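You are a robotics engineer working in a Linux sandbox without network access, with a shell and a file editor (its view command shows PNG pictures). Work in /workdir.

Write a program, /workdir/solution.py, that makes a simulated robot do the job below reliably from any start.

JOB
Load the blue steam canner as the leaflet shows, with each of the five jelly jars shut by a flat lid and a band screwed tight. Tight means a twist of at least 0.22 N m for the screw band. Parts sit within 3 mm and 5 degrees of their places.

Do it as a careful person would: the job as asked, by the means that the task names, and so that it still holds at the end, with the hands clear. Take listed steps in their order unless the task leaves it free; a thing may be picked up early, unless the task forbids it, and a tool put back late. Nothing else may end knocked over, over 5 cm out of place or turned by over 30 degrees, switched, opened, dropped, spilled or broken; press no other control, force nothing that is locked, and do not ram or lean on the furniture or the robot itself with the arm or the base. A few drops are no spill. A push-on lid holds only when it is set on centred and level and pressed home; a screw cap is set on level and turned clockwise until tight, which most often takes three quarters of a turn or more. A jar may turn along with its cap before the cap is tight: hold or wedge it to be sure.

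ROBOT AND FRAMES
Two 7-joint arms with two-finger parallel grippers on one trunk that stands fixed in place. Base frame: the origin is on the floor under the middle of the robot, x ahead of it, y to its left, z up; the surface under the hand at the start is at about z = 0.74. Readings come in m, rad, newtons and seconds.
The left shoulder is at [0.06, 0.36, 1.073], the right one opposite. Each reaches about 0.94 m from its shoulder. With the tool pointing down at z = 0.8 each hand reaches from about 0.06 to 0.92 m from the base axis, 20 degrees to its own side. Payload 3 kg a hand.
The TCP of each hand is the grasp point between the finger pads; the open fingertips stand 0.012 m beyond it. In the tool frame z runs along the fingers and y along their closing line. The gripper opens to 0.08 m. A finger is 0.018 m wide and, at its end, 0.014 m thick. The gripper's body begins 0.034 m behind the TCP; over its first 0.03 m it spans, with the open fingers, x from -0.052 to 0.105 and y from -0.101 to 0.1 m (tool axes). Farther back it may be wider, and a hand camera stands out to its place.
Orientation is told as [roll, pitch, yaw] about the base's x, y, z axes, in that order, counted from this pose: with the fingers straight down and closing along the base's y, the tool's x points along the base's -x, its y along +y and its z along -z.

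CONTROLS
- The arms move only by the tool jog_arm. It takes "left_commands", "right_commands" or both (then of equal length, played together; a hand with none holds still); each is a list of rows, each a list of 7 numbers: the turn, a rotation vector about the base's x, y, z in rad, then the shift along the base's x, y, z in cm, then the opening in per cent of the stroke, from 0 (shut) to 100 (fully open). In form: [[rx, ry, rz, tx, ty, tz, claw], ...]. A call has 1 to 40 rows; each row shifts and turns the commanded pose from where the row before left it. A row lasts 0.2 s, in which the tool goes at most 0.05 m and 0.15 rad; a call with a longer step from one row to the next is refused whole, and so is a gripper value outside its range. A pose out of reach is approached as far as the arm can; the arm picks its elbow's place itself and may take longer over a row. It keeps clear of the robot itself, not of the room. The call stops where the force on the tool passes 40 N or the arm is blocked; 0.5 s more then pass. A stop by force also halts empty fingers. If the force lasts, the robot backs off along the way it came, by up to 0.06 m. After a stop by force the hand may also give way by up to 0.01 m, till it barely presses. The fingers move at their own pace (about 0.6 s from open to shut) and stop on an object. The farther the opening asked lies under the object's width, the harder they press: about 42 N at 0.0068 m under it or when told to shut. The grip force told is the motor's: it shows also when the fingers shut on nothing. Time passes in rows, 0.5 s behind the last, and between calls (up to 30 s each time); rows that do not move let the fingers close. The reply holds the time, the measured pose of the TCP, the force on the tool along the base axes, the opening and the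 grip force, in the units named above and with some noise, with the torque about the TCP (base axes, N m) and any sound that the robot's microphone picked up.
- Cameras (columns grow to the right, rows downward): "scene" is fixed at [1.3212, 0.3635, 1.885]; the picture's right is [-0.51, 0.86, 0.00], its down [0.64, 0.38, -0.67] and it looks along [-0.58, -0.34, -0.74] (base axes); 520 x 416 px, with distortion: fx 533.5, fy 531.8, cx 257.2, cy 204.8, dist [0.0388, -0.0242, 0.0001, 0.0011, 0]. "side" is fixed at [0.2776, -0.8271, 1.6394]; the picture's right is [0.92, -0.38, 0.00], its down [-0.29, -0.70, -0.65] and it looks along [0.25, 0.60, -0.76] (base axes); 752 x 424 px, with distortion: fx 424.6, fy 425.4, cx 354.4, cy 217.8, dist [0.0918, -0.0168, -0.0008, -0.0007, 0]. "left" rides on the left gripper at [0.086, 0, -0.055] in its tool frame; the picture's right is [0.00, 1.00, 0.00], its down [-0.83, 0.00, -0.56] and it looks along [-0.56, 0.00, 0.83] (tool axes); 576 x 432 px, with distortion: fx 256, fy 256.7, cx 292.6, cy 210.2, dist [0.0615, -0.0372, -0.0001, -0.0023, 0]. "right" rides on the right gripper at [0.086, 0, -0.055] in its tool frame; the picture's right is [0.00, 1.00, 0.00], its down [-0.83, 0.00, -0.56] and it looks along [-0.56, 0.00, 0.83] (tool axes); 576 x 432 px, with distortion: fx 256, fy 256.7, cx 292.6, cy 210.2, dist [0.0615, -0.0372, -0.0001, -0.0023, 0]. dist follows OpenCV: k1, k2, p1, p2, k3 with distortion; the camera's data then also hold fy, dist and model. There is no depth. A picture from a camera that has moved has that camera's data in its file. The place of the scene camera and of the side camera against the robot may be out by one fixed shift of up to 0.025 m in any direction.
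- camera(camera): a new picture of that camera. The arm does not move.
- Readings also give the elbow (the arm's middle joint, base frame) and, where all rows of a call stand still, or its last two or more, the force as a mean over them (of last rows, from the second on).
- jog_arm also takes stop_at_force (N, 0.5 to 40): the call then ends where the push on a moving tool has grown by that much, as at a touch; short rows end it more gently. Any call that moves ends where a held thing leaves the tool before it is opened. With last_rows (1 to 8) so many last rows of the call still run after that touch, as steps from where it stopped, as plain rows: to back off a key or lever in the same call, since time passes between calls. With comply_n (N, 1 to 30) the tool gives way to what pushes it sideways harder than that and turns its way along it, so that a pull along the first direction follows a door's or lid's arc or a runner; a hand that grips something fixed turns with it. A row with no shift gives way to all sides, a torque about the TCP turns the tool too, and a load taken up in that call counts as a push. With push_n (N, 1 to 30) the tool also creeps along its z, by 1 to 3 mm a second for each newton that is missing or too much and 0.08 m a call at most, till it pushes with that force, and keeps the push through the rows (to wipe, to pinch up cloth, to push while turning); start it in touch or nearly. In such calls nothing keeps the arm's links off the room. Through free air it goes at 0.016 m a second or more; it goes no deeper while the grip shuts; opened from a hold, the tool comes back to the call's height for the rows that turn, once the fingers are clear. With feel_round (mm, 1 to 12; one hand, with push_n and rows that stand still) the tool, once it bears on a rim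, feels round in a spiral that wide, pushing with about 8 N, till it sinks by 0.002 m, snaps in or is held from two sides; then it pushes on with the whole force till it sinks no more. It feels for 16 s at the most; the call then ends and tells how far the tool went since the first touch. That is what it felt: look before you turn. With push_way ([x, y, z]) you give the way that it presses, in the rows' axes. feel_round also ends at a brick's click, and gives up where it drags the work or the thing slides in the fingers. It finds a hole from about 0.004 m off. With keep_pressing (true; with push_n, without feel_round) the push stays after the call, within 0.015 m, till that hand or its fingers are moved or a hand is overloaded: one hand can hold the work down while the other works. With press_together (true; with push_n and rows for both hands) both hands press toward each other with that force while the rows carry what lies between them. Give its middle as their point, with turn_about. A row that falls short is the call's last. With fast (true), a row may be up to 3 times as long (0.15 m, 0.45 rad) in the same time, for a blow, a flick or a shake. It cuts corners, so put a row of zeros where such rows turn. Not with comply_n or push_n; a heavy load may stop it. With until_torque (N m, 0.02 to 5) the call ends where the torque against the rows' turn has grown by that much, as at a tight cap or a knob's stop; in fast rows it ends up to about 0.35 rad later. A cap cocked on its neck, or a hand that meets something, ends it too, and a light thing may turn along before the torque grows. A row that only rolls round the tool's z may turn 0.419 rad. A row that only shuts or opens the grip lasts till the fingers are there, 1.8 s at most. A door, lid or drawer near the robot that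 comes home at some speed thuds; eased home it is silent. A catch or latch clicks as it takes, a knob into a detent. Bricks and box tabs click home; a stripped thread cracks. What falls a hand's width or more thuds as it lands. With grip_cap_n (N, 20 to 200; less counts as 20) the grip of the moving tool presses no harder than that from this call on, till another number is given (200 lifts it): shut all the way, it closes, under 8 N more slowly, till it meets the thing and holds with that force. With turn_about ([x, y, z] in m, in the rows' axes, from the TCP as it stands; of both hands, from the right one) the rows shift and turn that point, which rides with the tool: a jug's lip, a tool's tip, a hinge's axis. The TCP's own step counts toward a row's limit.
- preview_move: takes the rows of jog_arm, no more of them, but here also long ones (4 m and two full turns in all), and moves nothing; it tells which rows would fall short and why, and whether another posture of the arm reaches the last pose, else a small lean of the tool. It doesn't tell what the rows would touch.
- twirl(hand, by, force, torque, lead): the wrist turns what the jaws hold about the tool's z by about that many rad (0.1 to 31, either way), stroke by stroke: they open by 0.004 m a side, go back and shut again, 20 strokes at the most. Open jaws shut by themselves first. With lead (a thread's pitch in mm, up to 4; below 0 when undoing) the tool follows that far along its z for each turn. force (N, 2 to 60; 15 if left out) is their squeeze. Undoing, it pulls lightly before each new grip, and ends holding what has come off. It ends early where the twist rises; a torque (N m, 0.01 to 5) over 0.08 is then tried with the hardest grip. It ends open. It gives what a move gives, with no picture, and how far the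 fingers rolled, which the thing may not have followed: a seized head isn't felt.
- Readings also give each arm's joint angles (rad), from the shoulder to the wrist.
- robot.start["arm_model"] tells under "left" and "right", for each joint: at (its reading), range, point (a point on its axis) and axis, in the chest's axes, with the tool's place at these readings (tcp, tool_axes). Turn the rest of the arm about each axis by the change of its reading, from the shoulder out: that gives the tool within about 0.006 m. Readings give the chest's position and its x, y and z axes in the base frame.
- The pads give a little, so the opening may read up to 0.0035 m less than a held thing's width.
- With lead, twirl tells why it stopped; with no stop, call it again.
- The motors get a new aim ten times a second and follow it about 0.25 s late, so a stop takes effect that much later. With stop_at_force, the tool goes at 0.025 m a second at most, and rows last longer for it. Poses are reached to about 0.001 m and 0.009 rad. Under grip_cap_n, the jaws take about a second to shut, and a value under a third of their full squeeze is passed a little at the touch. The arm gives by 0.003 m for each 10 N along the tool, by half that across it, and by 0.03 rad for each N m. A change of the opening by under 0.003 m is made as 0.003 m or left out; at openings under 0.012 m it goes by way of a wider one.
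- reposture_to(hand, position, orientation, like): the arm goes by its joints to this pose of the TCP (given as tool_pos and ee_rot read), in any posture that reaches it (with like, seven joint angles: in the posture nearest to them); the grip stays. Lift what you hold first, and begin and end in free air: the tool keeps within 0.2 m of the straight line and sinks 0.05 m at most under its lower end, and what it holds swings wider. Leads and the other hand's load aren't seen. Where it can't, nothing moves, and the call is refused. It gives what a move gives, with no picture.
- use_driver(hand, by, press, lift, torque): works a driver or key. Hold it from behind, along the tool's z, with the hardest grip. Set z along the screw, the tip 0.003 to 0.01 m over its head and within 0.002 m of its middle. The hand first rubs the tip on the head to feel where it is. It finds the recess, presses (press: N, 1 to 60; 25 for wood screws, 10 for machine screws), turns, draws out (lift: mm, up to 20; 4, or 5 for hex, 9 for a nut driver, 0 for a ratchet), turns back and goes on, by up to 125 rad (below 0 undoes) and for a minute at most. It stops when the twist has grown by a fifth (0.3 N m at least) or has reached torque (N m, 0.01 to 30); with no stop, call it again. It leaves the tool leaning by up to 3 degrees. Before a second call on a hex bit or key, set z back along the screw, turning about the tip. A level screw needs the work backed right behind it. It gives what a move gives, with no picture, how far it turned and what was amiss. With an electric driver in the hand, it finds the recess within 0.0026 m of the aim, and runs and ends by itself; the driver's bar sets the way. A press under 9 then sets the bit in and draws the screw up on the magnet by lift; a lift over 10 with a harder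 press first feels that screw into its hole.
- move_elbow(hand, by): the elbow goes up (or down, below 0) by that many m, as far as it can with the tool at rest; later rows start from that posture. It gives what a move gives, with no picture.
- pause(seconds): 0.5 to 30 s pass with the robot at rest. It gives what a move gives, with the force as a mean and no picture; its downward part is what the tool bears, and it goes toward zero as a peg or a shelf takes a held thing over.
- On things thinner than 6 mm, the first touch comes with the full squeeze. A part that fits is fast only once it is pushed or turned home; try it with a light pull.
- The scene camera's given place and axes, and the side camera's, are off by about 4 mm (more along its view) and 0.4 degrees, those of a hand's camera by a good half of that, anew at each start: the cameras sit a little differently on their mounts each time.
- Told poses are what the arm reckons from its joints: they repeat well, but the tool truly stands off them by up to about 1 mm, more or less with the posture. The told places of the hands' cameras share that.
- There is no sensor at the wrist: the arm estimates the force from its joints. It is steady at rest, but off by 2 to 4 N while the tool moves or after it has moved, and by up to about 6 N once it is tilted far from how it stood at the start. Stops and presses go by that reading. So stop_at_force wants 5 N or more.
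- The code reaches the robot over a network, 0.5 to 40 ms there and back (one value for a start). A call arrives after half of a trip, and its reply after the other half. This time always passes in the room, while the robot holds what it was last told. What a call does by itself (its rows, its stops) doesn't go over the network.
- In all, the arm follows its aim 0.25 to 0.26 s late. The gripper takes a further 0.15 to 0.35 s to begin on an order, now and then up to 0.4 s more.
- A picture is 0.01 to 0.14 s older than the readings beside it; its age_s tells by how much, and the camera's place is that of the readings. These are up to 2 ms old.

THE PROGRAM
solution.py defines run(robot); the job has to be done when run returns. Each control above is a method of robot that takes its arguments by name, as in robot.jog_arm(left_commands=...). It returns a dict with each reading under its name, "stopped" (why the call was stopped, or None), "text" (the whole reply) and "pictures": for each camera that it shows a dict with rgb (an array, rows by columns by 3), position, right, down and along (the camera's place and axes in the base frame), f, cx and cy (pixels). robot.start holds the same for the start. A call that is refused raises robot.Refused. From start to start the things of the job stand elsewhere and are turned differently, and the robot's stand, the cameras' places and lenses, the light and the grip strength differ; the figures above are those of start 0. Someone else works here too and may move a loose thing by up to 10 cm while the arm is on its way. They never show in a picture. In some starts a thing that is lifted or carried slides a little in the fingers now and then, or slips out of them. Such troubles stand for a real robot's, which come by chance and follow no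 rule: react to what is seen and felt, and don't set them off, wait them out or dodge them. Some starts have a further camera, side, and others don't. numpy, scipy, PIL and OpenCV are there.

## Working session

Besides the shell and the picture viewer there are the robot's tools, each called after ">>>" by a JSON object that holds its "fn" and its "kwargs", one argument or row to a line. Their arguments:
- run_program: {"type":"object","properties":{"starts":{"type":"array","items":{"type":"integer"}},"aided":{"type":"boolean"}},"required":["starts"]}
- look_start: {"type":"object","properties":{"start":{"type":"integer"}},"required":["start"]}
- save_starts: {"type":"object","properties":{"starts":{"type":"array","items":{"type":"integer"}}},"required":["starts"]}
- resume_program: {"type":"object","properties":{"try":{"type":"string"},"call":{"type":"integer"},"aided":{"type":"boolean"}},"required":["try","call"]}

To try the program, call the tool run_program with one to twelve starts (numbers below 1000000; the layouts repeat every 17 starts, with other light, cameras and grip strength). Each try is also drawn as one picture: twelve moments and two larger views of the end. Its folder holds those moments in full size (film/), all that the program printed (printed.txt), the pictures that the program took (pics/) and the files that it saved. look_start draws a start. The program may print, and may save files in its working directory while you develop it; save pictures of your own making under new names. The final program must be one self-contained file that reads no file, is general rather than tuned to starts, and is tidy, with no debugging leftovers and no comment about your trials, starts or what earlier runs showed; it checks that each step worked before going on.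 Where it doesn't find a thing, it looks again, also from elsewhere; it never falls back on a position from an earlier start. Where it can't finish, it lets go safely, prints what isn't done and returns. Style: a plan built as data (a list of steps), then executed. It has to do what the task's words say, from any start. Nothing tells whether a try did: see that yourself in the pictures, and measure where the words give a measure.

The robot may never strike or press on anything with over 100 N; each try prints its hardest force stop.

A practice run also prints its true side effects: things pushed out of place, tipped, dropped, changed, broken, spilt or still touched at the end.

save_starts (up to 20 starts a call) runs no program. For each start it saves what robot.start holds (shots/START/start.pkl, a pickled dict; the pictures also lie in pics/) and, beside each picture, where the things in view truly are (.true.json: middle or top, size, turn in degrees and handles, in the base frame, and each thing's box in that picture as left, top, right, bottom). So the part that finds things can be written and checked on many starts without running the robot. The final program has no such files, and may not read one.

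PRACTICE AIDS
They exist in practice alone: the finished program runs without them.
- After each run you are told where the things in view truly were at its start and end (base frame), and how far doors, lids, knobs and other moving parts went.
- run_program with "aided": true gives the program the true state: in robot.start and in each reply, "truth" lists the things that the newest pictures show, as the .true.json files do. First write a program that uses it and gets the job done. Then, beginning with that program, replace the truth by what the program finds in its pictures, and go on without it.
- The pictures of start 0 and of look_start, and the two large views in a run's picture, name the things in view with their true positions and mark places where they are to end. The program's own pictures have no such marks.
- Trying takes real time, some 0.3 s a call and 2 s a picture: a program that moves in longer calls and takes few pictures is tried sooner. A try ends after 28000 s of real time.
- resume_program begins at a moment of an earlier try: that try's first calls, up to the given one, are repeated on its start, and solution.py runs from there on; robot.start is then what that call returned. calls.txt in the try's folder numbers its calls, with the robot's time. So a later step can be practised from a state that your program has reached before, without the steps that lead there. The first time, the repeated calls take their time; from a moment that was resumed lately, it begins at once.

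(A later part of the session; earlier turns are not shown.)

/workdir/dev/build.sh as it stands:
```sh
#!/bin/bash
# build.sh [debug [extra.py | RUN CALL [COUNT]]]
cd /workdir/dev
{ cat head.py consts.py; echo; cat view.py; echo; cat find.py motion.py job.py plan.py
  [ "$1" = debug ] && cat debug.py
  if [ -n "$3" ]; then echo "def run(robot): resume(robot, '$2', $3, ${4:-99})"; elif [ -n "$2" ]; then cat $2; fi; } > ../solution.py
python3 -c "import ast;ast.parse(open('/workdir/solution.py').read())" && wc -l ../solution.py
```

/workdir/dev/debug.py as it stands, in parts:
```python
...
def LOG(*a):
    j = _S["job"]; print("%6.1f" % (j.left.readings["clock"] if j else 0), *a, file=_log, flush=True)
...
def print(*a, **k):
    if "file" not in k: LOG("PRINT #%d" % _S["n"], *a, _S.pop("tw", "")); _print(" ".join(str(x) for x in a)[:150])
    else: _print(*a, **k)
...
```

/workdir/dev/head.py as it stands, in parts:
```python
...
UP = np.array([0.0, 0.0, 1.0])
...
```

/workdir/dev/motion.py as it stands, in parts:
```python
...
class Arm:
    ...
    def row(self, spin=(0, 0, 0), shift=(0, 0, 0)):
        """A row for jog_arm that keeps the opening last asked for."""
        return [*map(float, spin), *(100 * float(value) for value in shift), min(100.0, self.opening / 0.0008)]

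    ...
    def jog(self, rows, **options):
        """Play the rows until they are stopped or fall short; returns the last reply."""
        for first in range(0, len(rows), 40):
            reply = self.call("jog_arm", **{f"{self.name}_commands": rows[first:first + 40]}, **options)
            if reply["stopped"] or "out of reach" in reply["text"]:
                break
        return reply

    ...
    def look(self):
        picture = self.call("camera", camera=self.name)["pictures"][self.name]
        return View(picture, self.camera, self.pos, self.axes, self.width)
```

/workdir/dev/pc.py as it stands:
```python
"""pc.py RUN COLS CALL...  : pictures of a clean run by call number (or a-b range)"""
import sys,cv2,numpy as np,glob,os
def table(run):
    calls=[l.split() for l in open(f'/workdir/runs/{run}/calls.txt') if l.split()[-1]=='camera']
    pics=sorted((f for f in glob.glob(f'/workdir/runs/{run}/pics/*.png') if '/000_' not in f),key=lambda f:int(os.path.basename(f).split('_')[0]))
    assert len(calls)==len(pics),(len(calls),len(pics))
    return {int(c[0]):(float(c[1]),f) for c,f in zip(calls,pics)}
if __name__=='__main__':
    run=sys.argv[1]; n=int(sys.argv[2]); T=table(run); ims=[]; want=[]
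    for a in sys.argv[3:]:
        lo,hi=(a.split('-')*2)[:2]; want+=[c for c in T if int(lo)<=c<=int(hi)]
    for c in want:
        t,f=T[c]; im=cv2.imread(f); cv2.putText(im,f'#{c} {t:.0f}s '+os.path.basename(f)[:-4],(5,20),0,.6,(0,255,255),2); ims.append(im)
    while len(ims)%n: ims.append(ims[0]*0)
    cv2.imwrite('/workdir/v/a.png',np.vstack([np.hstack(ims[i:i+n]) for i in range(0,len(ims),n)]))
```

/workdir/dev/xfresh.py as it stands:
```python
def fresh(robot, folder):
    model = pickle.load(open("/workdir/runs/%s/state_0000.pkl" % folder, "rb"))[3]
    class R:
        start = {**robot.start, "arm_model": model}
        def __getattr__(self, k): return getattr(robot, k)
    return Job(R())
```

```bash
cd /workdir; cat dev/debug.py dev/dv.py; head -8 runs/074_start621/printed.txt; awk '$0 ~ /grip_cap/' runs/074_start621/calls.txt | tail -12 | cut -c1-220; wc -l runs/074_start621/calls.txt
```

```text
# ---- dev only
import pickle, time, functools, sys
_log = open("log.txt", "w"); _S = {"n": 0, "job": None, "tag": ""}
def LOG(*a):
    j = _S["job"]; print("%6.1f" % (j.left.readings["clock"] if j else 0), *a, file=_log, flush=True)
def _f(v):
    if isinstance(v, Arm): return v.name
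    if isinstance(v, np.ndarray) and v.shape == (3, 3) and abs(np.linalg.det(v) - 1) < 0.01: return "A(%.2f,%.2f)" % (yaw_of(v), np.arcsin(np.clip(-v[2, 0], -1, 1)))
    if isinstance(v, (list, tuple)): return "[" + " ".join(_f(x) for x in v) + "]"
    if isinstance(v, np.ndarray): return str(np.round(v, 4)).replace("\n", "")
    if isinstance(v, float): return "%.4f" % v
    if callable(v) or isinstance(v, View): return "_"
    return str(v)
_N = {"pan": "pan", "rack": "rack", "knob": "rack", "jar": "jelly", "shut jar": "jelly", "lid": "sealing", "band": "band", "tight band": "band", "dome": "dome", "meter": "thermo", "thermometer": "thermo", "dial": "thermo"}
def TRUE(kind, near):
    ts = [t for t in _S["job"].left.readings.get("truth", []) if _N.get(kind, "?") in t["name"]]
    if not ts: return None
    return min(ts, key=lambda t: np.linalg.norm(np.array([*t["centre"][:2], t["foot_top_z"][0]]) - near))
def TS(kind, near):
    t = TRUE(kind, near)
    return "" if not t else "true %s z%.3f yaw %d tilt %d" % (t["centre"][:2], t["foot_top_z"][0], t["yaw"], t["tilt"])
_init = Job.__init__
def __init(self, robot): _init(self, robot); _S["job"] = self
Job.__init__ = __init
_call = Arm.call
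def __call(self, control, **k):
    try: r = _call(self, control, **k); _S["n"] += 1
    except self.robot.Refused as e: LOG('   REFUSED', self.name, _f(self.pos), self.read('joint angles'), _f(np.array(k.get('position', 0.))), _f(np.array(k.get('orientation', 0.))), e); raise
    if control == "camera":
        pic = dict(r["pictures"][self.name]); pic["rgb"] = cv2.imencode(".png", pic["rgb"])[1]
        fr = sys._getframe(); names = []
        while fr: names.append(fr.f_code.co_name); fr = fr.f_back
        tag = next((n for n in names if n in ("survey", "calibrate_camera", "approach", "lower", "sight_round", "inspect", "gauge")), "check")
        pickle.dump({"pic": pic, "truth": r.get("truth"), "mount": self.camera.mount, "wood": self.camera.wood, "hand": self.name, "hold": self.hold and tuple(self.hold),
                     "state": {a: b for a, b in self.readings.items() if a not in ("pictures", "arm_model", "truth")}}, open("c%04d_%s_%s.pkl" % (_S["n"], _S["tag"], tag), "wb"))
    elif "out of reach" in r.get("text", ""): LOG("   #%d" % _S["n"], self.name, _f(self.pos), [l for l in r["text"].split("\n") if "out of reach" in l])
    elif control == "reposture_to": LOG("   #%d" % _S["n"], self.name, "reposture", _f(self.pos.round(2)), self.read("joint angles").round(1), r["stopped"] or "")
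    elif r.get("stopped") or "push_n" in k or "until_torque" in k:
        LOG("   #%d" % _S["n"], self.name, control, {a: b for a, b in k.items() if "commands" not in a}, _f(self.pos), "yaw %.2f" % yaw_of(self.axes), "F", self.read("contact_force"), "T", self.read("torque"), "w %.4f" % self.width, (r.get("stopped") or "")[:110])
    if "sound" in r.get("text", "") or "thud" in r.get("text", "") or "crack" in r.get("text", ""): LOG("   SOUND", [l for l in r["text"].split("\n") if "sound" in l or "thud" in l or "crack" in l])
    return r
Arm.call = __call
_locate = locate
def locate(view, kind, near, half):
    foot = _locate(view, kind, near, half)
    t = TRUE(kind, near if foot is None else foot); s = ""
    if t and foot is not None: s = "err %s z%.3f tilt %d" % (((foot[:2] - t["centre"][:2]) * 1e3).round(1), t["foot_top_z"][0], t["tilt"])
    LOG("#%d locate" % _S["n"], kind, "NONE near %s %s" % (_f(near), TS(kind, near)) if foot is None else "%s moved %s fit %.2f %s" % (_f(foot[:2]), ((foot - near)[:2] * 1e3).round(1), circle_fit(view, kind, foot[None])[0], s))
    return foot
_slide = slide_of
def slide_of(view, kind, foot):
    r = _slide(view, kind, foot); t = TRUE(kind, foot)
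    LOG("#%d slide" % _S["n"], kind, "%.1f" % (r * 1e3), "true %s tilt %d" % (((np.array([*t["centre"][:2], t["foot_top_z"][0]]) - foot) * 1e3).round(1), t["tilt"]) if t else ""); return r
def TM():
    t = TRUE("meter", np.zeros(3)); return "true %s tilt %d" % (t["centre"], t["tilt"]) if t else ""
_fm = find_body
def TB(kind, m):
    t = TRUE(kind, m); return "true %s tilt %d" % (t["centre"], t["tilt"]) if t else ""
def find_body(views, kind, near, rests):
    f, d, s = _fm(views, kind, near, rests); LOG("#%d find_body" % _S["n"], kind, "%.2f" % f, _f(d - 0.0185 * s * (kind == "thermometer")), "tilt %.1f" % np.degrees(np.arccos(s[2])), TB(kind, d)); return f, d, s
def _wrap(cls, name, after=None):
    f = getattr(cls, name)
    def g(self, *a, **k):
        r = f(self, *a, **k); LOG("#%d" % _S["n"], name, _f(a) if name != "lower" else a[0].hold.kind, "->", _f(r) if r is not None else "", after(self, *a) if after else ""); return r
    setattr(cls, name, g)
for _n in ("choose", "serve", "turn_rack", "sight_pocket", "find_loose", "sight_round"): _wrap(Job, _n)
_wrap(Job, "calibrate_camera", lambda j, a: "%s %s yaw %.1f %s" % ((a.camera.mount[:3] * 1e3).round(1), np.degrees(a.camera.mount[3:]).round(2), np.degrees(j.rack_yaw), TS("rack", j.pan)))
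_wrap(Job, "grasp", lambda j, a, k, p, w: "at %s w %.4f %s" % (_f(a.pos), a.width, TS(k, p - 0.02 * UP)))
_wrap(Job, "lower", lambda j, a, s, *r: "at %s left %.1f %s" % (_f(a.pos), 1e3 * (a.pos[2] - a.hold.drop - s[2]), TS(a.hold.kind, s)))
_wrap(Job, "twist", lambda j, a, s: "%s %s | %s" % (_S.pop("tw", ""), TS("band", a.pos), TS("jar", a.pos)))
_tf = Job.twist_felt
def __tf(j, n):
    r = _tf(j, n); _S["i"] = r if n > 3 else _S["i"]; _S["tw"] = _S.get("tw", "") + (" (%.2f,%.2f)" % tuple(r) if n > 3 else " %.2f,%.2f" % tuple(r - _S["i"])); return r
Job.twist_felt = __tf
_fr = Job.follow_rack
def __fr(j, v, angles):
    y = j.rack_yaw; _fr(j, v, angles); LOG("#%d follow_rack %.0f of %.0f yaw %.0f" % (_S["n"], np.degrees(j.rack_yaw - y), np.degrees(-angles[0]), np.degrees(j.rack_yaw) % 72), TS("rack", j.pan), [(1e3 * apart(f, TRUE("jar", f)["centre"])).round(1) for f, s in zip(j.jars, j.pockets) if s != "empty" and TRUE("jar", f)])
Job.follow_rack = __fr
_g = Job.gauge
def __g(j, a, k, d0, s0):
    d, s = _g(j, a, k, d0, s0); m = a.pos + a.axes @ (d - 0.0185 * s * (k == "thermometer")); LOG("#%d gauge" % _S["n"], _f(d0), _f(s0), "->", _f(d), _f(s), _f(m), "tilt %.1f" % np.degrees(np.arccos((a.axes @ s)[2])), TB(k, m)); return d, s
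Job.gauge = __g
_wrap(Job, "centre_lid", lambda j, a, s: "%s | %s" % (TS("lid", s), TS("jar", s))); _wrap(Job, "grip_across"); _wrap(Job, "set_aside", lambda j, a, *r: _f([a.hold.origin, a.hold.axes])); _wrap(Job, "insert_meter", lambda *a: TM())
_carry = carry_out
def carry_out(job, step):
    _S["tag"] = step.name.replace(" ", "-")[:8].strip("-"); t = time.process_time(); LOG("STEP #%d" % _S["n"], step.name); r = _carry(job, step); LOG("   cpu %.1f" % (time.process_time() - t)); return r
_print = print
def print(*a, **k):
    if "file" not in k: LOG("PRINT #%d" % _S["n"], *a, _S.pop("tw", "")); _print(" ".join(str(x) for x in a)[:150])
    else: _print(*a, **k)
np.set_printoptions(suppress=True, legacy="1.25") if np.__version__ >= "2" else np.set_printoptions(suppress=True)

import glob as _glob
_carry2 = carry_out
def _save(job, step):
    d = {k: v for k, v in job.__dict__.items() if k not in ("left", "right", "views")}
    arms = {a.name: (a.camera.mount, a.camera.wood, a.hold and tuple(a.hold), a.opening) for a in (job.left, job.right)}
    pickle.dump((step.name, d, arms, job.left.readings["arm_model"]), open("state_%04d.pkl" % _S["n"], "wb"))
def carry_out(job, step):
    _save(job, step); return _carry2(job, step)
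def restore(robot, folder, call):
    name, d, arms, model = pickle.load(open("/workdir/runs/%s/state_%04d.pkl" % (folder, call), "rb"))
    class R:
        start = {**robot.start, "arm_model": model}
        def __getattr__(self, k): return getattr(robot, k)
    job = Job(R()); job.__dict__.update(d); job.attempt = 0; job.__dict__.pop("missing", 0); job.table.setdefault("shut jar", []); job.misses = {k: [] for k in SHAPES}; _S["n"] = call
    for a in (job.left, job.right): a.camera.mount, a.camera.wood, h, a.opening = arms[a.name]; a.hold = h and Hold(*h)
    return name, job
def resume(robot, folder, call, count=99):
    name, job = restore(robot, folder, call); plan = make_plan(job); i = [s.name for s in plan].index(name)
    ok = all(carry_out(job, s) for s in plan[i:i + count]); job.let_go(); print("resumed:", ok)
_run = run
def run(robot):
    try: _run(robot)
    except Exception:
        import traceback; LOG(traceback.format_exc()); _print("CRASH", traceback.format_exc()[-200:])
import sys,os,pickle,glob; sys.path.insert(0,'/workdir/dev')
import lib
from lib import pk,save,grid
for _f in ('head','consts','view','find'):
    if os.path.exists(f'/workdir/dev/{_f}.py'): exec(compile(open(f'/workdir/dev/{_f}.py').read(),_f,'exec'))
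def hand(p):
    d=lambda h:np.linalg.norm(np.array(p['state'][h+'_tool_pos'])-p['pic']['position']); return min(('left','right'),key=d)
WOOD={}
def V(p,mount=np.zeros(6),run=None):
    h=hand(p); s=p['state']; cam=Camera(); cam.mount=mount
    if run:
        if (run,h) not in WOOD:
            q=sorted(glob.glob(f'/workdir/runs/{run}/p*_{h}_*.pkl'))[0]; q=pickle.load(open(q,'rb')); c=Camera(); View(q['pic'],c,np.array(q['state'][h+'_tool_pos']),Rotation.from_euler('xyz',q['state'][h+'_ee_rot']).as_matrix()@TOOL_DOWN,.08); WOOD[run,h]=c.wood
        cam.wood=WOOD[run,h]
    return View(p['pic'],cam,np.array(s[h+'_tool_pos']),Rotation.from_euler('xyz',s[h+'_ee_rot']).as_matrix()@TOOL_DOWN,s[h+'_width'])
def TT(p,name): return [t for t in p['truth'] if name in t['name']]
def TC(p,name): return [np.array(t['centre']) for t in TT(p,name)]
S11=(17,19,20,21,30,18,22,23,28,31,32,26)
def draw(v,curves,k=2,col=(0,255,0)):
    im=cv2.resize(v.picture['rgb'],None,fx=k,fy=k,interpolation=cv2.INTER_CUBIC)
    for u,w in ((v.pixels(np.concatenate([np.reshape(c,(-1,3)) for c in curves]))+.5)*k-.5) if len(curves) else []:
        if abs(u)<1e4 and abs(w)<1e4: cv2.circle(im,(int(round(u)),int(round(w))),1,col,-1)
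    return im
def truecal(run,h):
    f=f'/workdir/dev/cache_{run}_{h}.pkl'
    if os.path.exists(f): return pickle.load(open(f,'rb'))
    D=[]
    for p in pk(run,f'p*_{h}_*.pkl'):
        t=TT(p,'rack')[0]; c=np.array(t['centre']); z=.751 if c[2]<.773 else .755
        if c[2]>.777 or np.linalg.norm(c-p['pic']['position'])>.27: continue
        v=V(p); d=dark_dots(v,at(c,z),.1); H=rack_holes([*c[:2],np.radians(t['yaw']-18)],z)
        if len(d) and len(match(d,H,.006)[0])>=13: D.append((v,v.pixels(d),H,z))
    x=np.zeros(6+3*len(D))
    if not D: return x
    def HH(x,k,H): c=H.mean(0); q=x[6+3*k:9+3*k]; return (H-c)@turn([0,0,q[2]]).T+c+[q[0],q[1],0]
    for g in (.007,.003):
        M=[]
        for k,(v,uv,H,z) in enumerate(D): v.remount(x[:6]); M.append(match(v.ground(uv,z),HH(x,k,H),g))
        def fn(x):
            for v,*_ in D: v.remount(x[:6])
            return np.concatenate([(v.pixels(HH(x,k,H)[i])-uv[d]).ravel()*.3 for k,((v,uv,H,z),(d,i)) in enumerate(zip(D,M))]+[x[:3]/.006,x[3:6]/.008,x[6:]/np.tile([.0005,.0005,.005],len(D))])
        x=least_squares(fn,x,loss='soft_l1',x_scale=.001).x
    pickle.dump(x[:6],open(f,'wb')); return x[:6]
R9=[f'009_start{s}' for s in (1,2,3,4,6,9)]; R11=[f'011_start{s}' for s in S11]
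def views(runs,pat):
    for r in runs:
        for f in sorted(glob.glob(f'/workdir/runs/{r}/{pat}')):
            p=pickle.load(open(f,'rb')); p['name']=r[:3]+'_'+r.split('start')[1]+'/'+os.path.basename(f)[:-4]; yield p,V(p,truecal(r,hand(p)),r)
def nearest(p,v,name): return min(TC(p,name),key=lambda c:apart(c,v.tcp))
def shots(ss):
    for s in ss:
        st=lib.load(s); T=lib.alltruth(s)
        for h in ('left','right'):
            p={'pic':st['pictures'][h],'state':st,'truth':T,'name':f'shot{s}/{h}'}; yield p,V(p)

NAME={'pan':'pan','rack':'rack','jar':'jelly','lid':'sealing','band':'band','dome':'dome'}
FOOT={'pan':.74,'rack':.74,'jar':.74,'lid':.758,'band':.74,'dome':.74}
np.set_printoptions(linewidth=200,suppress=True)
def C(f):
    p=pickle.load(open(f,'rb')); p['pic']['rgb']=cv2.imdecode(p['pic']['rgb'],1); p['name']=f.split('runs/')[1][:-4].replace('start','')
    h=p['hand']; s=p['state']; cam=Camera(); cam.mount=p['mount']; cam.wood=p['wood']
    return p,View(p['pic'],cam,np.array(s[h+'_tool_pos']),Rotation.from_euler('xyz',s[h+'_ee_rot']).as_matrix()@TOOL_DOWN,s[h+'_width'])
def CS(pat): return (C(f) for f in sorted(glob.glob('/workdir/runs/'+pat+'.pkl')))
def show(pats,n=3,name='a',k=1):
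    ims=[]
    for pat in pats:
        for p,v in CS(pat):
            im=p['pic']['rgb'].copy(); cv2.putText(im,p['name'],(5,20),0,.55,(255,255,0),2); ims.append(im)
    save(name,grid(ims,n),k)
def meter_curves(d,a):
    u=unit(np.cross(a,[.6,.7,.4])); w=np.cross(a,u); x,y,_=ring(DIAL_RADIUS,0,30).T; rim=x[:,None]*u+y[:,None]*w
    return [d+rim-DIAL_HALF*a,d+rim+DIAL_HALF*a,d+np.linspace(0,STEM_TIP,10)[:,None]*a]
def meter_crop(v,d,a,h=50,k=4):
    im=cv2.copyMakeBorder(draw(v,meter_curves(d,a),k),999,999,999,999,0); u,w=(v.pixels(d+.01*a)*k).astype(int).clip(-500,2500)+999; return im[w-h*k:w+h*k,u-h*k:u+h*k]
import json
def PV(run,n,cams={},opening=.08):
    """A View of a clean run's picture (mount not calibrated)."""
    f=glob.glob(f'/workdir/runs/{run}/pics/{int(n):03d}_*.png')[0]; h=f[:-4].split('_')[-1]
    def mk(f,cam):
        j=json.load(open(f[:-3]+'json')); j['rgb']=cv2.imread(f)[...,::-1].copy()
        for k in ('position','right','down','along'): j[k]=np.array(j[k])
        B=np.array([j['right'],j['down'],j['along']]).T; own=np.array([[0,1,0],[-.829,0,-.559],[-.559,0,.829]]).T
        tool=Rotation.from_matrix(B@own.T).as_matrix(); tcp=j['position']-tool@[.086,0,-.055]
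        return View(j,cam,tcp,tool,opening)
    if (run,h) not in cams:
        cams[run,h]=Camera(); mk(sorted(g for g in glob.glob(f'/workdir/runs/{run}/pics/*_{h}.png') if '/000_' not in g)[0],cams[run,h])
    return mk(f,cams[run,h])
dome on the pan: the left arm was stopped in row 14 (left hand): the held thing left the tool; the commanded pose is now the measured one
dome on the pan: no dome is in view
dome on the pan: no dome is in view
dome on the pan: no dome is in view
dome on the pan: no dome is in view
dome on the pan: no dome is in view
dome on the pan: no dome is in view
dome on the pan: no dome is in view
1268 runs/074_start621/calls.txt
```

```bash
cd /workdir; python3 dev/pc.py 074_start612 3 567-590; sed -n 560,572p runs/074_start612/calls.txt; grep -n "" runs/074_start621/calls.txt | awk '$2>1380 && $2<1480' | head -90 | cut -d: -f2 | tr '\n' ';'
```

```text
560 954.7 s jog_arm
561 955.8 s jog_arm
562 959.1 s jog_arm
563 960.2 s jog_arm
564 961.7 s jog_arm
565 962.8 s jog_arm
566 962.8 s camera
567 965.4 s jog_arm
568 965.5 s camera
569 967.0 s jog_arm
570 967.0 s camera
571 968.2 s jog_arm
572 969.3 s jog_arm
851 1381.2 s jog_arm;852 1382.4 s jog_arm;853 1383.5 s jog_arm;854 1387.2 s jog_arm;855 1388.3 s jog_arm;856 1389.8 s jog_arm;857 1390.9 s jog_arm;858 1390.9 s camera;859 1396.3 s jog_arm;860 1396.3 s camera;861 1402.1 s jog_arm;862 1402.1 s camera;863 1407.8 s jog_arm;864 1407.8 s camera;865 1416.5 s jog_arm;866 1416.5 s camera;867 1422.1 s jog_arm;868 1422.1 s camera;869 1427.8 s jog_arm;870 1427.8 s camera;871 1432.6 s jog_arm;872 1436.7 s jog_arm;873 1436.7 s camera;874 1442.1 s jog_arm;875 1442.1 s camera;876 1447.5 s jog_arm;877 1447.5 s camera;878 1454.3 s jog_arm;879 1454.3 s camera;880 1455.5 s jog_arm;881 1455.5 s camera;882 1456.6 s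 jog_arm;883 1457.7 s jog_arm;884 1458.8 s jog_arm;885 1460.6 s jog_arm;886 1462.2 s jog_arm;887 1463.5 s jog_arm;888 1466.6 s jog_arm;889 1467.7 s jog_arm;890 1468.8 s jog_arm;891 1469.8 s jog_arm;892 1470.9 s jog_arm;893 1474.8 s jog_arm;894 1477.3 s jog_arm;895 1477.3 s camera;896 1479.9 s jog_arm;
```

View /workdir/v/a.png

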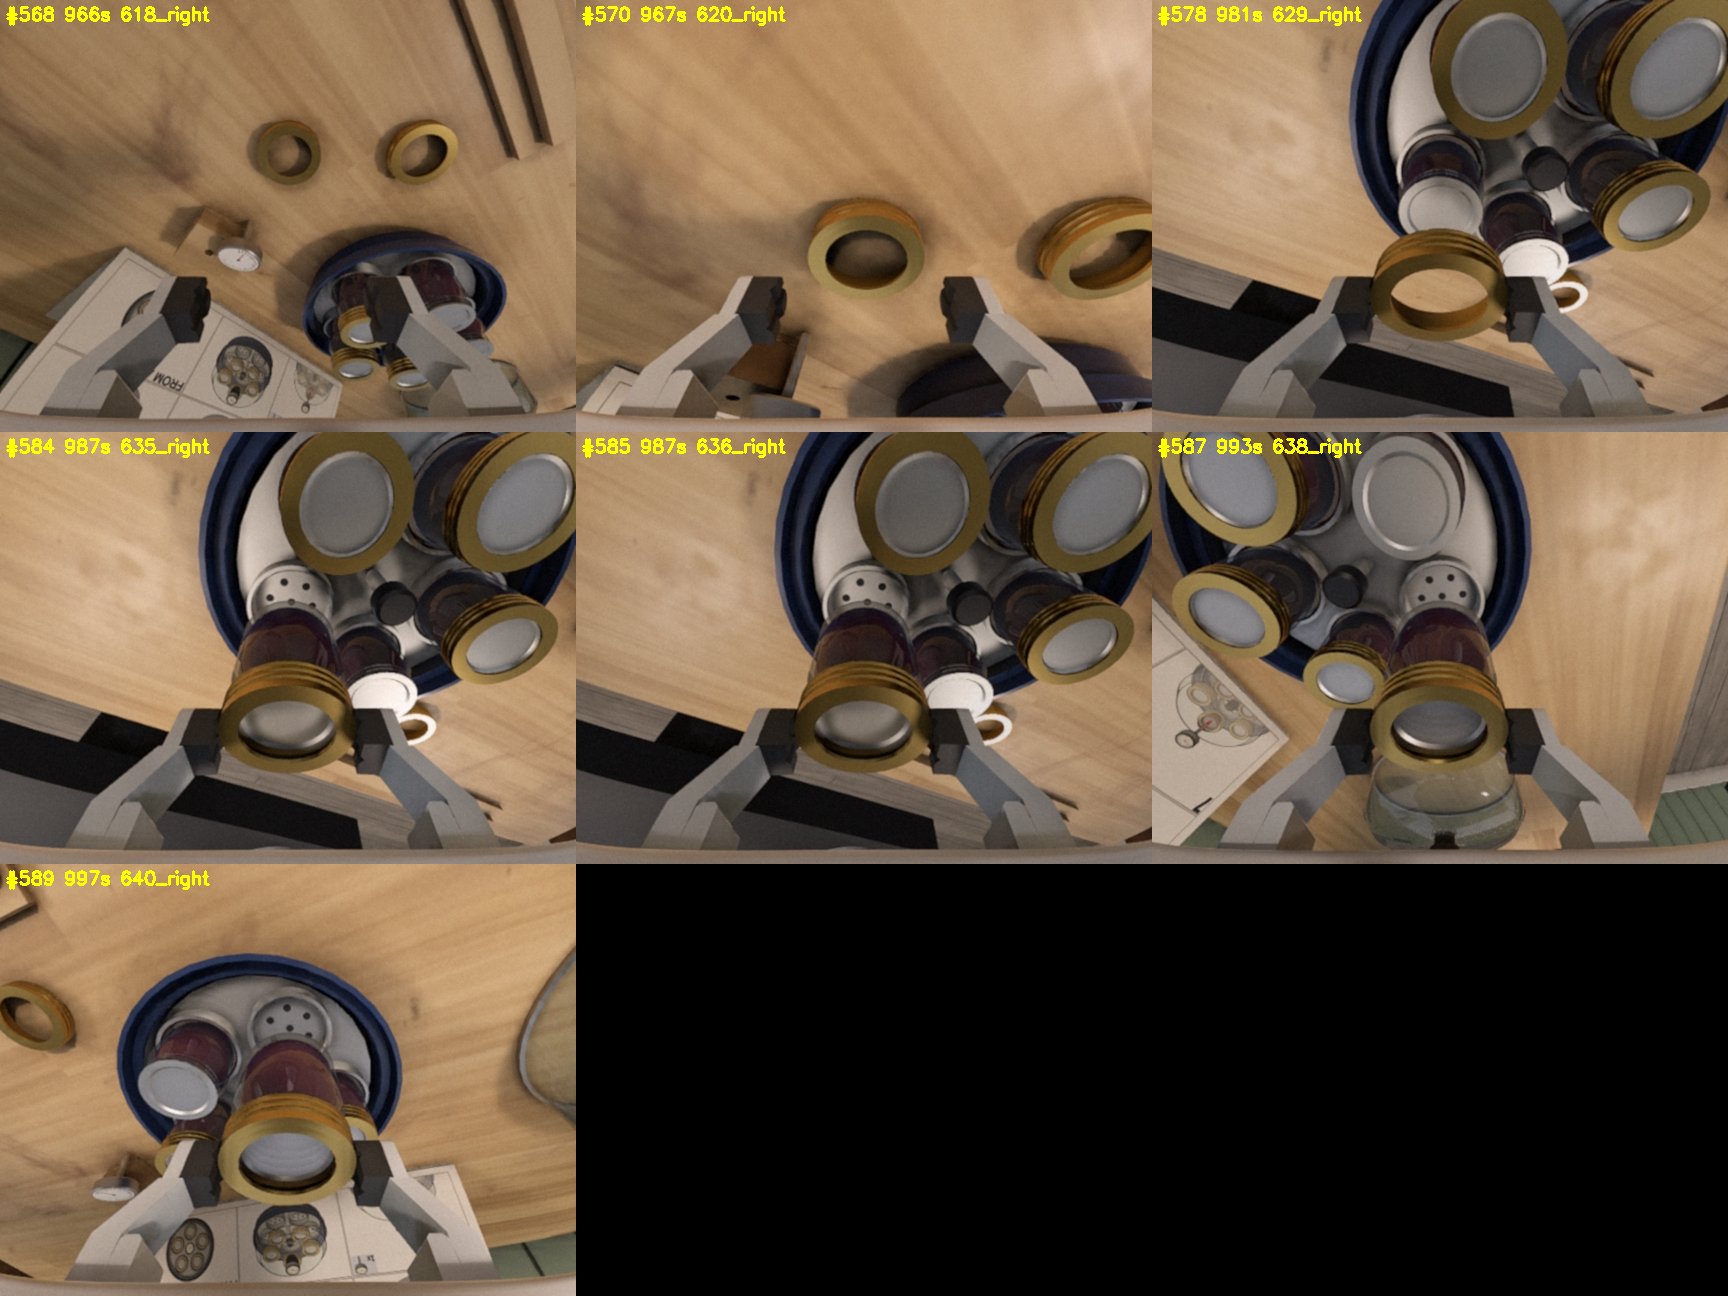

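```bash
cd /workdir; grep -h "lower band" runs/0[3-7]*/log.txt | sed -E 's/.* left ([-0-9.]+).*/\1/' | sort -n | awk '{b=int($1+10.5)-10; c[b]++} END{for(k in c) print k,c[k]}' | sort -n; echo; for f in runs/0[4-7]*/log.txt; do awk -v F=$f '/STEP/{n=0} /slide band/{n++; if(n==2) print F, $0}' $f; done | head -20
```

```text
-1 7
0 227
1 12
2 8
3 4
4 11
5 23
7 1

runs/045_start74/log.txt 1027.7 #567 slide band 2.4 true [-135.   -94.7 -117.6] tilt 0
runs/045_start90/log.txt  668.9 #415 slide band 1.8 true [-1.4  0.8 -2.4] tilt 0
runs/045_start90/log.txt  860.9 #521 slide band 0.0 true [-13.5  70.8 -55.1] tilt 0
runs/045_start90/log.txt 1117.1 #713 slide band 0.0 true [-2.2  0.3 -1.2] tilt 1
runs/045_start91/log.txt  792.6 #480 slide band 0.0 true [  42.2 -106.9  -54.9] tilt 0
runs/045_start96/log.txt  774.6 #489 slide band 0.0 true [-0.4 -0.3 -2.3] tilt 0
runs/051_start211/log.txt  506.6 #312 slide band 0.0 
runs/051_start212/log.txt  987.5 #583 slide band 0.0 
runs/051_start212/log.txt 1539.3 #1017 slide band 0.0 
runs/051_start214/log.txt  592.7 #361 slide band 0.0 
runs/051_start215/log.txt  922.5 #552 slide band 0.0 
runs/051_start219/log.txt  833.2 #538 slide band 0.0 
runs/068_start204/log.txt  452.2 #283 slide band 0.0 true [-169.6 -142.6 -117.7] tilt 0
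runs/070_start503/log.txt  850.4 #494 slide band 0.0 
runs/072_start600/log.txt  692.1 #426 slide band 0.0 
runs/072_start602/log.txt  438.4 #276 slide band 0.0 
runs/072_start605/log.txt  454.4 #283 slide band 0.0 
runs/072_start605/log.txt  603.4 #373 slide band 0.0 
```

```bash
cd /workdir; cat > dev/x19.py <<'E'
def run(robot):
    s = robot.start
    print({k: s[k] for k in s if k.startswith("right_")}); print(s["text"][:150])
    job = fresh(robot, "072_start609"); arm = job.right; arm.opening = 0.0
    print([ (t["name"], t["centre"], t["tilt"], t["foot_top_z"]) for t in s.get("truth", []) if "band" in t["name"]][:1])
    LOG(s["text"]); LOG(s.get("truth"))
    for i in range(2):
        arm.jog([arm.row(-0.14 * UP)] * 14, push_n=9, until_torque=0.4)
        v = arm.look(); LOG([(t["name"], t["centre"], t["tilt"]) for t in arm.readings["truth"]])
E
cat dev/xfresh.py dev/x19.py > dev/x20.py; ls runs/072_start609/state_0000.pkl; dev/build.sh debug x20.py
```

```text
runs/072_start609/state_0000.pkl
1682 ../solution.py
```

>>> {"fn": "resume_program", "kwargs": {
  "try": "074_start612",
  "call": 582,
  "aided": true
}}

```text
start 612: the program ran to its end; ended at 995 s after 4 calls; force stops 0; side effects: jc band is still touched; picture: runs/080_start612/film.png
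truly, at the start (base frame, m): canner pan middle [0.608, -0.138, 0.759], turned -89.0 degrees; jar rack middle [0.646, -0.521, 0.771], turned -168.0 degrees; small jelly jar middle [0.412, 0.363, 0.769], turned -88.0 degrees; flat sealing lid middle [0.407, -0.259, 0.76], turned -93.0 degrees; small jelly jar middle [0.399, 0.278, 0.769], turned -5.0 degrees; flat sealing lid middle [0.404, -0.322, 0.76], turned -93.0 degrees; small jelly jar middle [0.462, 0.051, 0.769], turned -67.0 degrees; flat sealing lid middle [0.401, -0.385, 0.76], turned -93.0 degrees; small jelly jar middle [0.422, -0.073, 0.769], turned -3.0 degrees; flat sealing lid middle [0.399, -0.448, 0.76], turned -93.0 degrees; small jelly jar middle [0.538, 0.025, 0.769], turned -93.0 degrees; flat sealing lid middle [0.396, -0.511, 0.76], turned -93.0 degrees; glass canner dome middle [0.65, 0.179, 0.787], turned 5.0 degrees; dial thermometer middle [0.662, -0.328, 0.763], turned 0.0 degrees; screw band middle [0.496, -0.287, 0.746], turned -86.0 degrees; screw band middle [0.502, -0.366, 0.746], turned -88.0 degrees
truly, at the end (base frame, m): canner pan middle [0.609, -0.138, 0.759], turned -89.0 degrees; jar rack middle [0.609, -0.141, 0.775], turned -132.0 degrees; small jelly jar middle [0.622, -0.199, 0.784], turned -9.0 degrees; flat sealing lid middle [0.558, -0.17, 0.813], turned -114.0 degrees; small jelly jar middle [0.558, -0.17, 0.784], turned -102.0 degrees; flat sealing lid middle [0.634, -0.087, 0.813], turned -150.0 degrees; small jelly jar middle [0.566, -0.101, 0.784], turned -58.0 degrees; flat sealing lid middle [0.567, -0.101, 0.813], turned -82.0 degrees; small jelly jar middle [0.67, -0.147, 0.784], turned -111.0 degrees; flat sealing lid middle [0.622, -0.199, 0.813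], turned 31.0 degrees; small jelly jar middle [0.634, -0.086, 0.784], turned -155.0 degrees; flat sealing lid middle [0.67, -0.148, 0.813], turned 135.0 degrees; glass canner dome middle [0.65, 0.179, 0.787], turned 5.0 degrees; dial thermometer middle [0.662, -0.328, 0.763], turned 0.0 degrees; screw band middle [0.496, -0.287, 0.746], turned -86.0 degrees; screw band middle [0.622, -0.199, 0.81], turned 57.0 degrees
{'right_tool_pos': [0.5646, -0.1011, 0.8292], 'right_ee_rot': [0.002, -0.003, -2.616], 'right_contact_force': [-2.9, 0.1, 0.1], 'right_torque': [0.15,
clock: 986.1
left_tool_pos: [0.4201, 0.4194, 1.0497]
left_ee_rot: [0.002, -0.002, 0.002]
left_contact_force: [-1.4, -1.7, -2.6]
left_torque: [0.2, -0.
[('screw band', [0.496, -0.287, 0.746], 0, [0.74, 0.753])]
```

```bash
cd /workdir; cut -c1-900 runs/080_start612/log.txt; grep -h "lower band" runs/0[3-7]*/log.txt | sed -E 's/.* left ([-0-9.]+).*/\1/' | sort -n | tail -40 | tr '\n' ' '
```

```text
   0.0 PRINT #0 {'right_tool_pos': [0.5646, -0.1011, 0.8292], 'right_ee_rot': [0.002, -0.003, -2.616], 'right_contact_force': [-2.9, 0.1, 0.1], 'right_torque': [0.15, -0.27, 0.09], 'right_width': 0.0499, 'right_grip_force': 37.9, 'right_joint angles': [0.529, 0.447, -0.052, 2.152, 0.04, 0.548, -3.22], 'right_elbow': [0.2439, -0.2569, 1.322]} 
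   0.0 PRINT #0 clock: 986.1
left_tool_pos: [0.4201, 0.4194, 1.0497]
left_ee_rot: [0.002, -0.002, 0.002]
left_contact_force: [-1.4, -1.7, -2.6]
left_torque: [0.2, -0. 
 986.1 PRINT #0 [('screw band', [0.496, -0.287, 0.746], 0, [0.74, 0.753])] 
 986.1 clock: 986.1
left_tool_pos: [0.4201, 0.4194, 1.0497]
left_ee_rot: [0.002, -0.002, 0.002]
left_contact_force: [-1.4, -1.7, -2.6]
left_torque: [0.2, -0.18, -0.07]
left_width: 0.0749
left_grip_force: 0.1
left_joint angles: [-0.068, -0.55, -0.093, 2.665, -0.058, 1.025, -0.113]
left_elbow: [-0.0361, 0.3611, 1.385]
right_tool_pos: [0.5646, -0.1011, 0.8292]
right_ee_rot: [0.002, -0.003, -2.616]
right_contact_force: [-2.9, 0.1, 0.1]
right_torque: [0.15, -0.27, 0.09]
right_width: 0.0499
right_grip_force: 37.9
right_joint angles: [0.529, 0.447, -0.052, 2.152, 0.04, 0.548, -3.22]
right_elbow: [0.2439, -0.2569, 1.322]
right joints allow a turn about the tool's z of: [5.934, -1.047]
chest position: [-0.0, -0.0002, 1.0731]
chest axes: [[1.0, 0.0, 0.0], [0.0, 1.0, 0.0], [0.0, 0.0, 1.0]]
stopped in row 7 (right hand): the force on the tool changed by as much as was asked; the commanded pose now lies on the row's line, as far along as the tool got
 986.1 [{'name': 'canner pan', 'centre': [0.609, -0.138, 0.759], 'size': [0.22, 0.22, 0.038], 'yaw': -89.0, 'tilt': 0, 'foot_top_z': [0.74, 0.778]}, {'name': 'jar rack', 'centre': [0.609, -0.141, 0.775], 'size': [0.188, 0.188, 0.062], 'yaw': -132.0, 'tilt': 0, 'foot_top_z': [0.744, 0.806]}, {'name': 'small jelly jar', 'centre': [0.622, -0.199, 0.784], 'size': [0.052, 0.052, 0.058], 'yaw': -9.0, 'tilt': 0, 'foot_top_z': [0.755, 0.813]}, {'name': 'flat sealing lid', 'centre': [0.558, -0.17, 0.813], 'size': [0.046, 0.046, 0.004], 'yaw': -114.0, 'tilt': 0, 'foot_top_z': [0.811, 0.814]}, {'name': 'small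 jelly jar', 'centre': [0.558, -0.17, 0.784], 'size': [0.052, 0.052, 0.058], 'yaw': -102.0, 'tilt': 0, 'foot_top_z': [0.755, 0.813]}, {'name': 'flat sealing lid', 'centre': [0.634, -0.087, 0.813], 'size': [0.046, 0.046, 0.004], 'yaw': -150.0, 'tilt': 0, 'foot_top_z': [0.811, 0.814]}, {'name': '
 990.7    #1 right jog_arm {'push_n': 9, 'until_torque': 0.4} [ 0.5657 -0.1009  0.8241] yaw 1.71 F [-2.7 -0.8  9.4] T [-0.03 -0.06  0.04] w 0.0499 
 990.7 [('canner pan', [0.609, -0.138, 0.759], 0), ('jar rack', [0.609, -0.141, 0.775], 0), ('small jelly jar', [0.622, -0.199, 0.784], 0), ('flat sealing lid', [0.558, -0.17, 0.813], 0), ('small jelly jar', [0.558, -0.17, 0.784], 0), ('flat sealing lid', [0.634, -0.087, 0.813], 0), ('small jelly jar', [0.566, -0.1, 0.784], 0), ('flat sealing lid', [0.566, -0.1, 0.813], 0), ('small jelly jar', [0.67, -0.147, 0.784], 0), ('flat sealing lid', [0.622, -0.199, 0.813], 0), ('small jelly jar', [0.634, -0.086, 0.784], 0), ('flat sealing lid', [0.67, -0.148, 0.813], 0), ('glass canner dome', [0.65, 0.179, 0.787], 0), ('dial thermometer', [0.662, -0.328, 0.763], 15), ('screw band', [0.496, -0.287, 0.746], 0), ('screw band', [0.622, -0.199, 0.81], 0)]
 994.9    #3 right jog_arm {'push_n': 9, 'until_torque': 0.4} [ 0.5651 -0.1008  0.8234] yaw -0.25 F [-2.8  0.4  7.2] T [ 0.16 -0.2  -0.04] w 0.0499 
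 994.9 [('canner pan', [0.609, -0.138, 0.759], 0), ('jar rack', [0.609, -0.141, 0.775], 0), ('small jelly jar', [0.622, -0.199, 0.784], 0), ('flat sealing lid', [0.558, -0.17, 0.813], 0), ('small jelly jar', [0.558, -0.17, 0.784], 0), ('flat sealing lid', [0.634, -0.087, 0.813], 0), ('small jelly jar', [0.566, -0.101, 0.784], 0), ('flat sealing lid', [0.567, -0.101, 0.813], 0), ('small jelly jar', [0.67, -0.147, 0.784], 0), ('flat sealing lid', [0.622, -0.199, 0.813], 0), ('small jelly jar', [0.634, -0.086, 0.784], 0), ('flat sealing lid', [0.67, -0.148, 0.813], 0), ('glass canner dome', [0.65, 0.179, 0.787], 0), ('dial thermometer', [0.662, -0.328, 0.763], 15), ('screw band', [0.496, -0.287, 0.746], 0), ('screw band', [0.622, -0.199, 0.81], 0)]
2.2 2.7 2.8 2.9 3.2 3.5 3.5 3.9 3.9 3.9 4.0 4.1 4.1 4.3 4.3 4.3 4.5 4.6 4.6 4.8 4.8 4.9 5.0 5.0 5.0 5.0 5.1 5.1 5.2 5.2 5.2 5.3 5.3 5.4 5.4 5.4 5.4 5.4 5.4 6.5 
```

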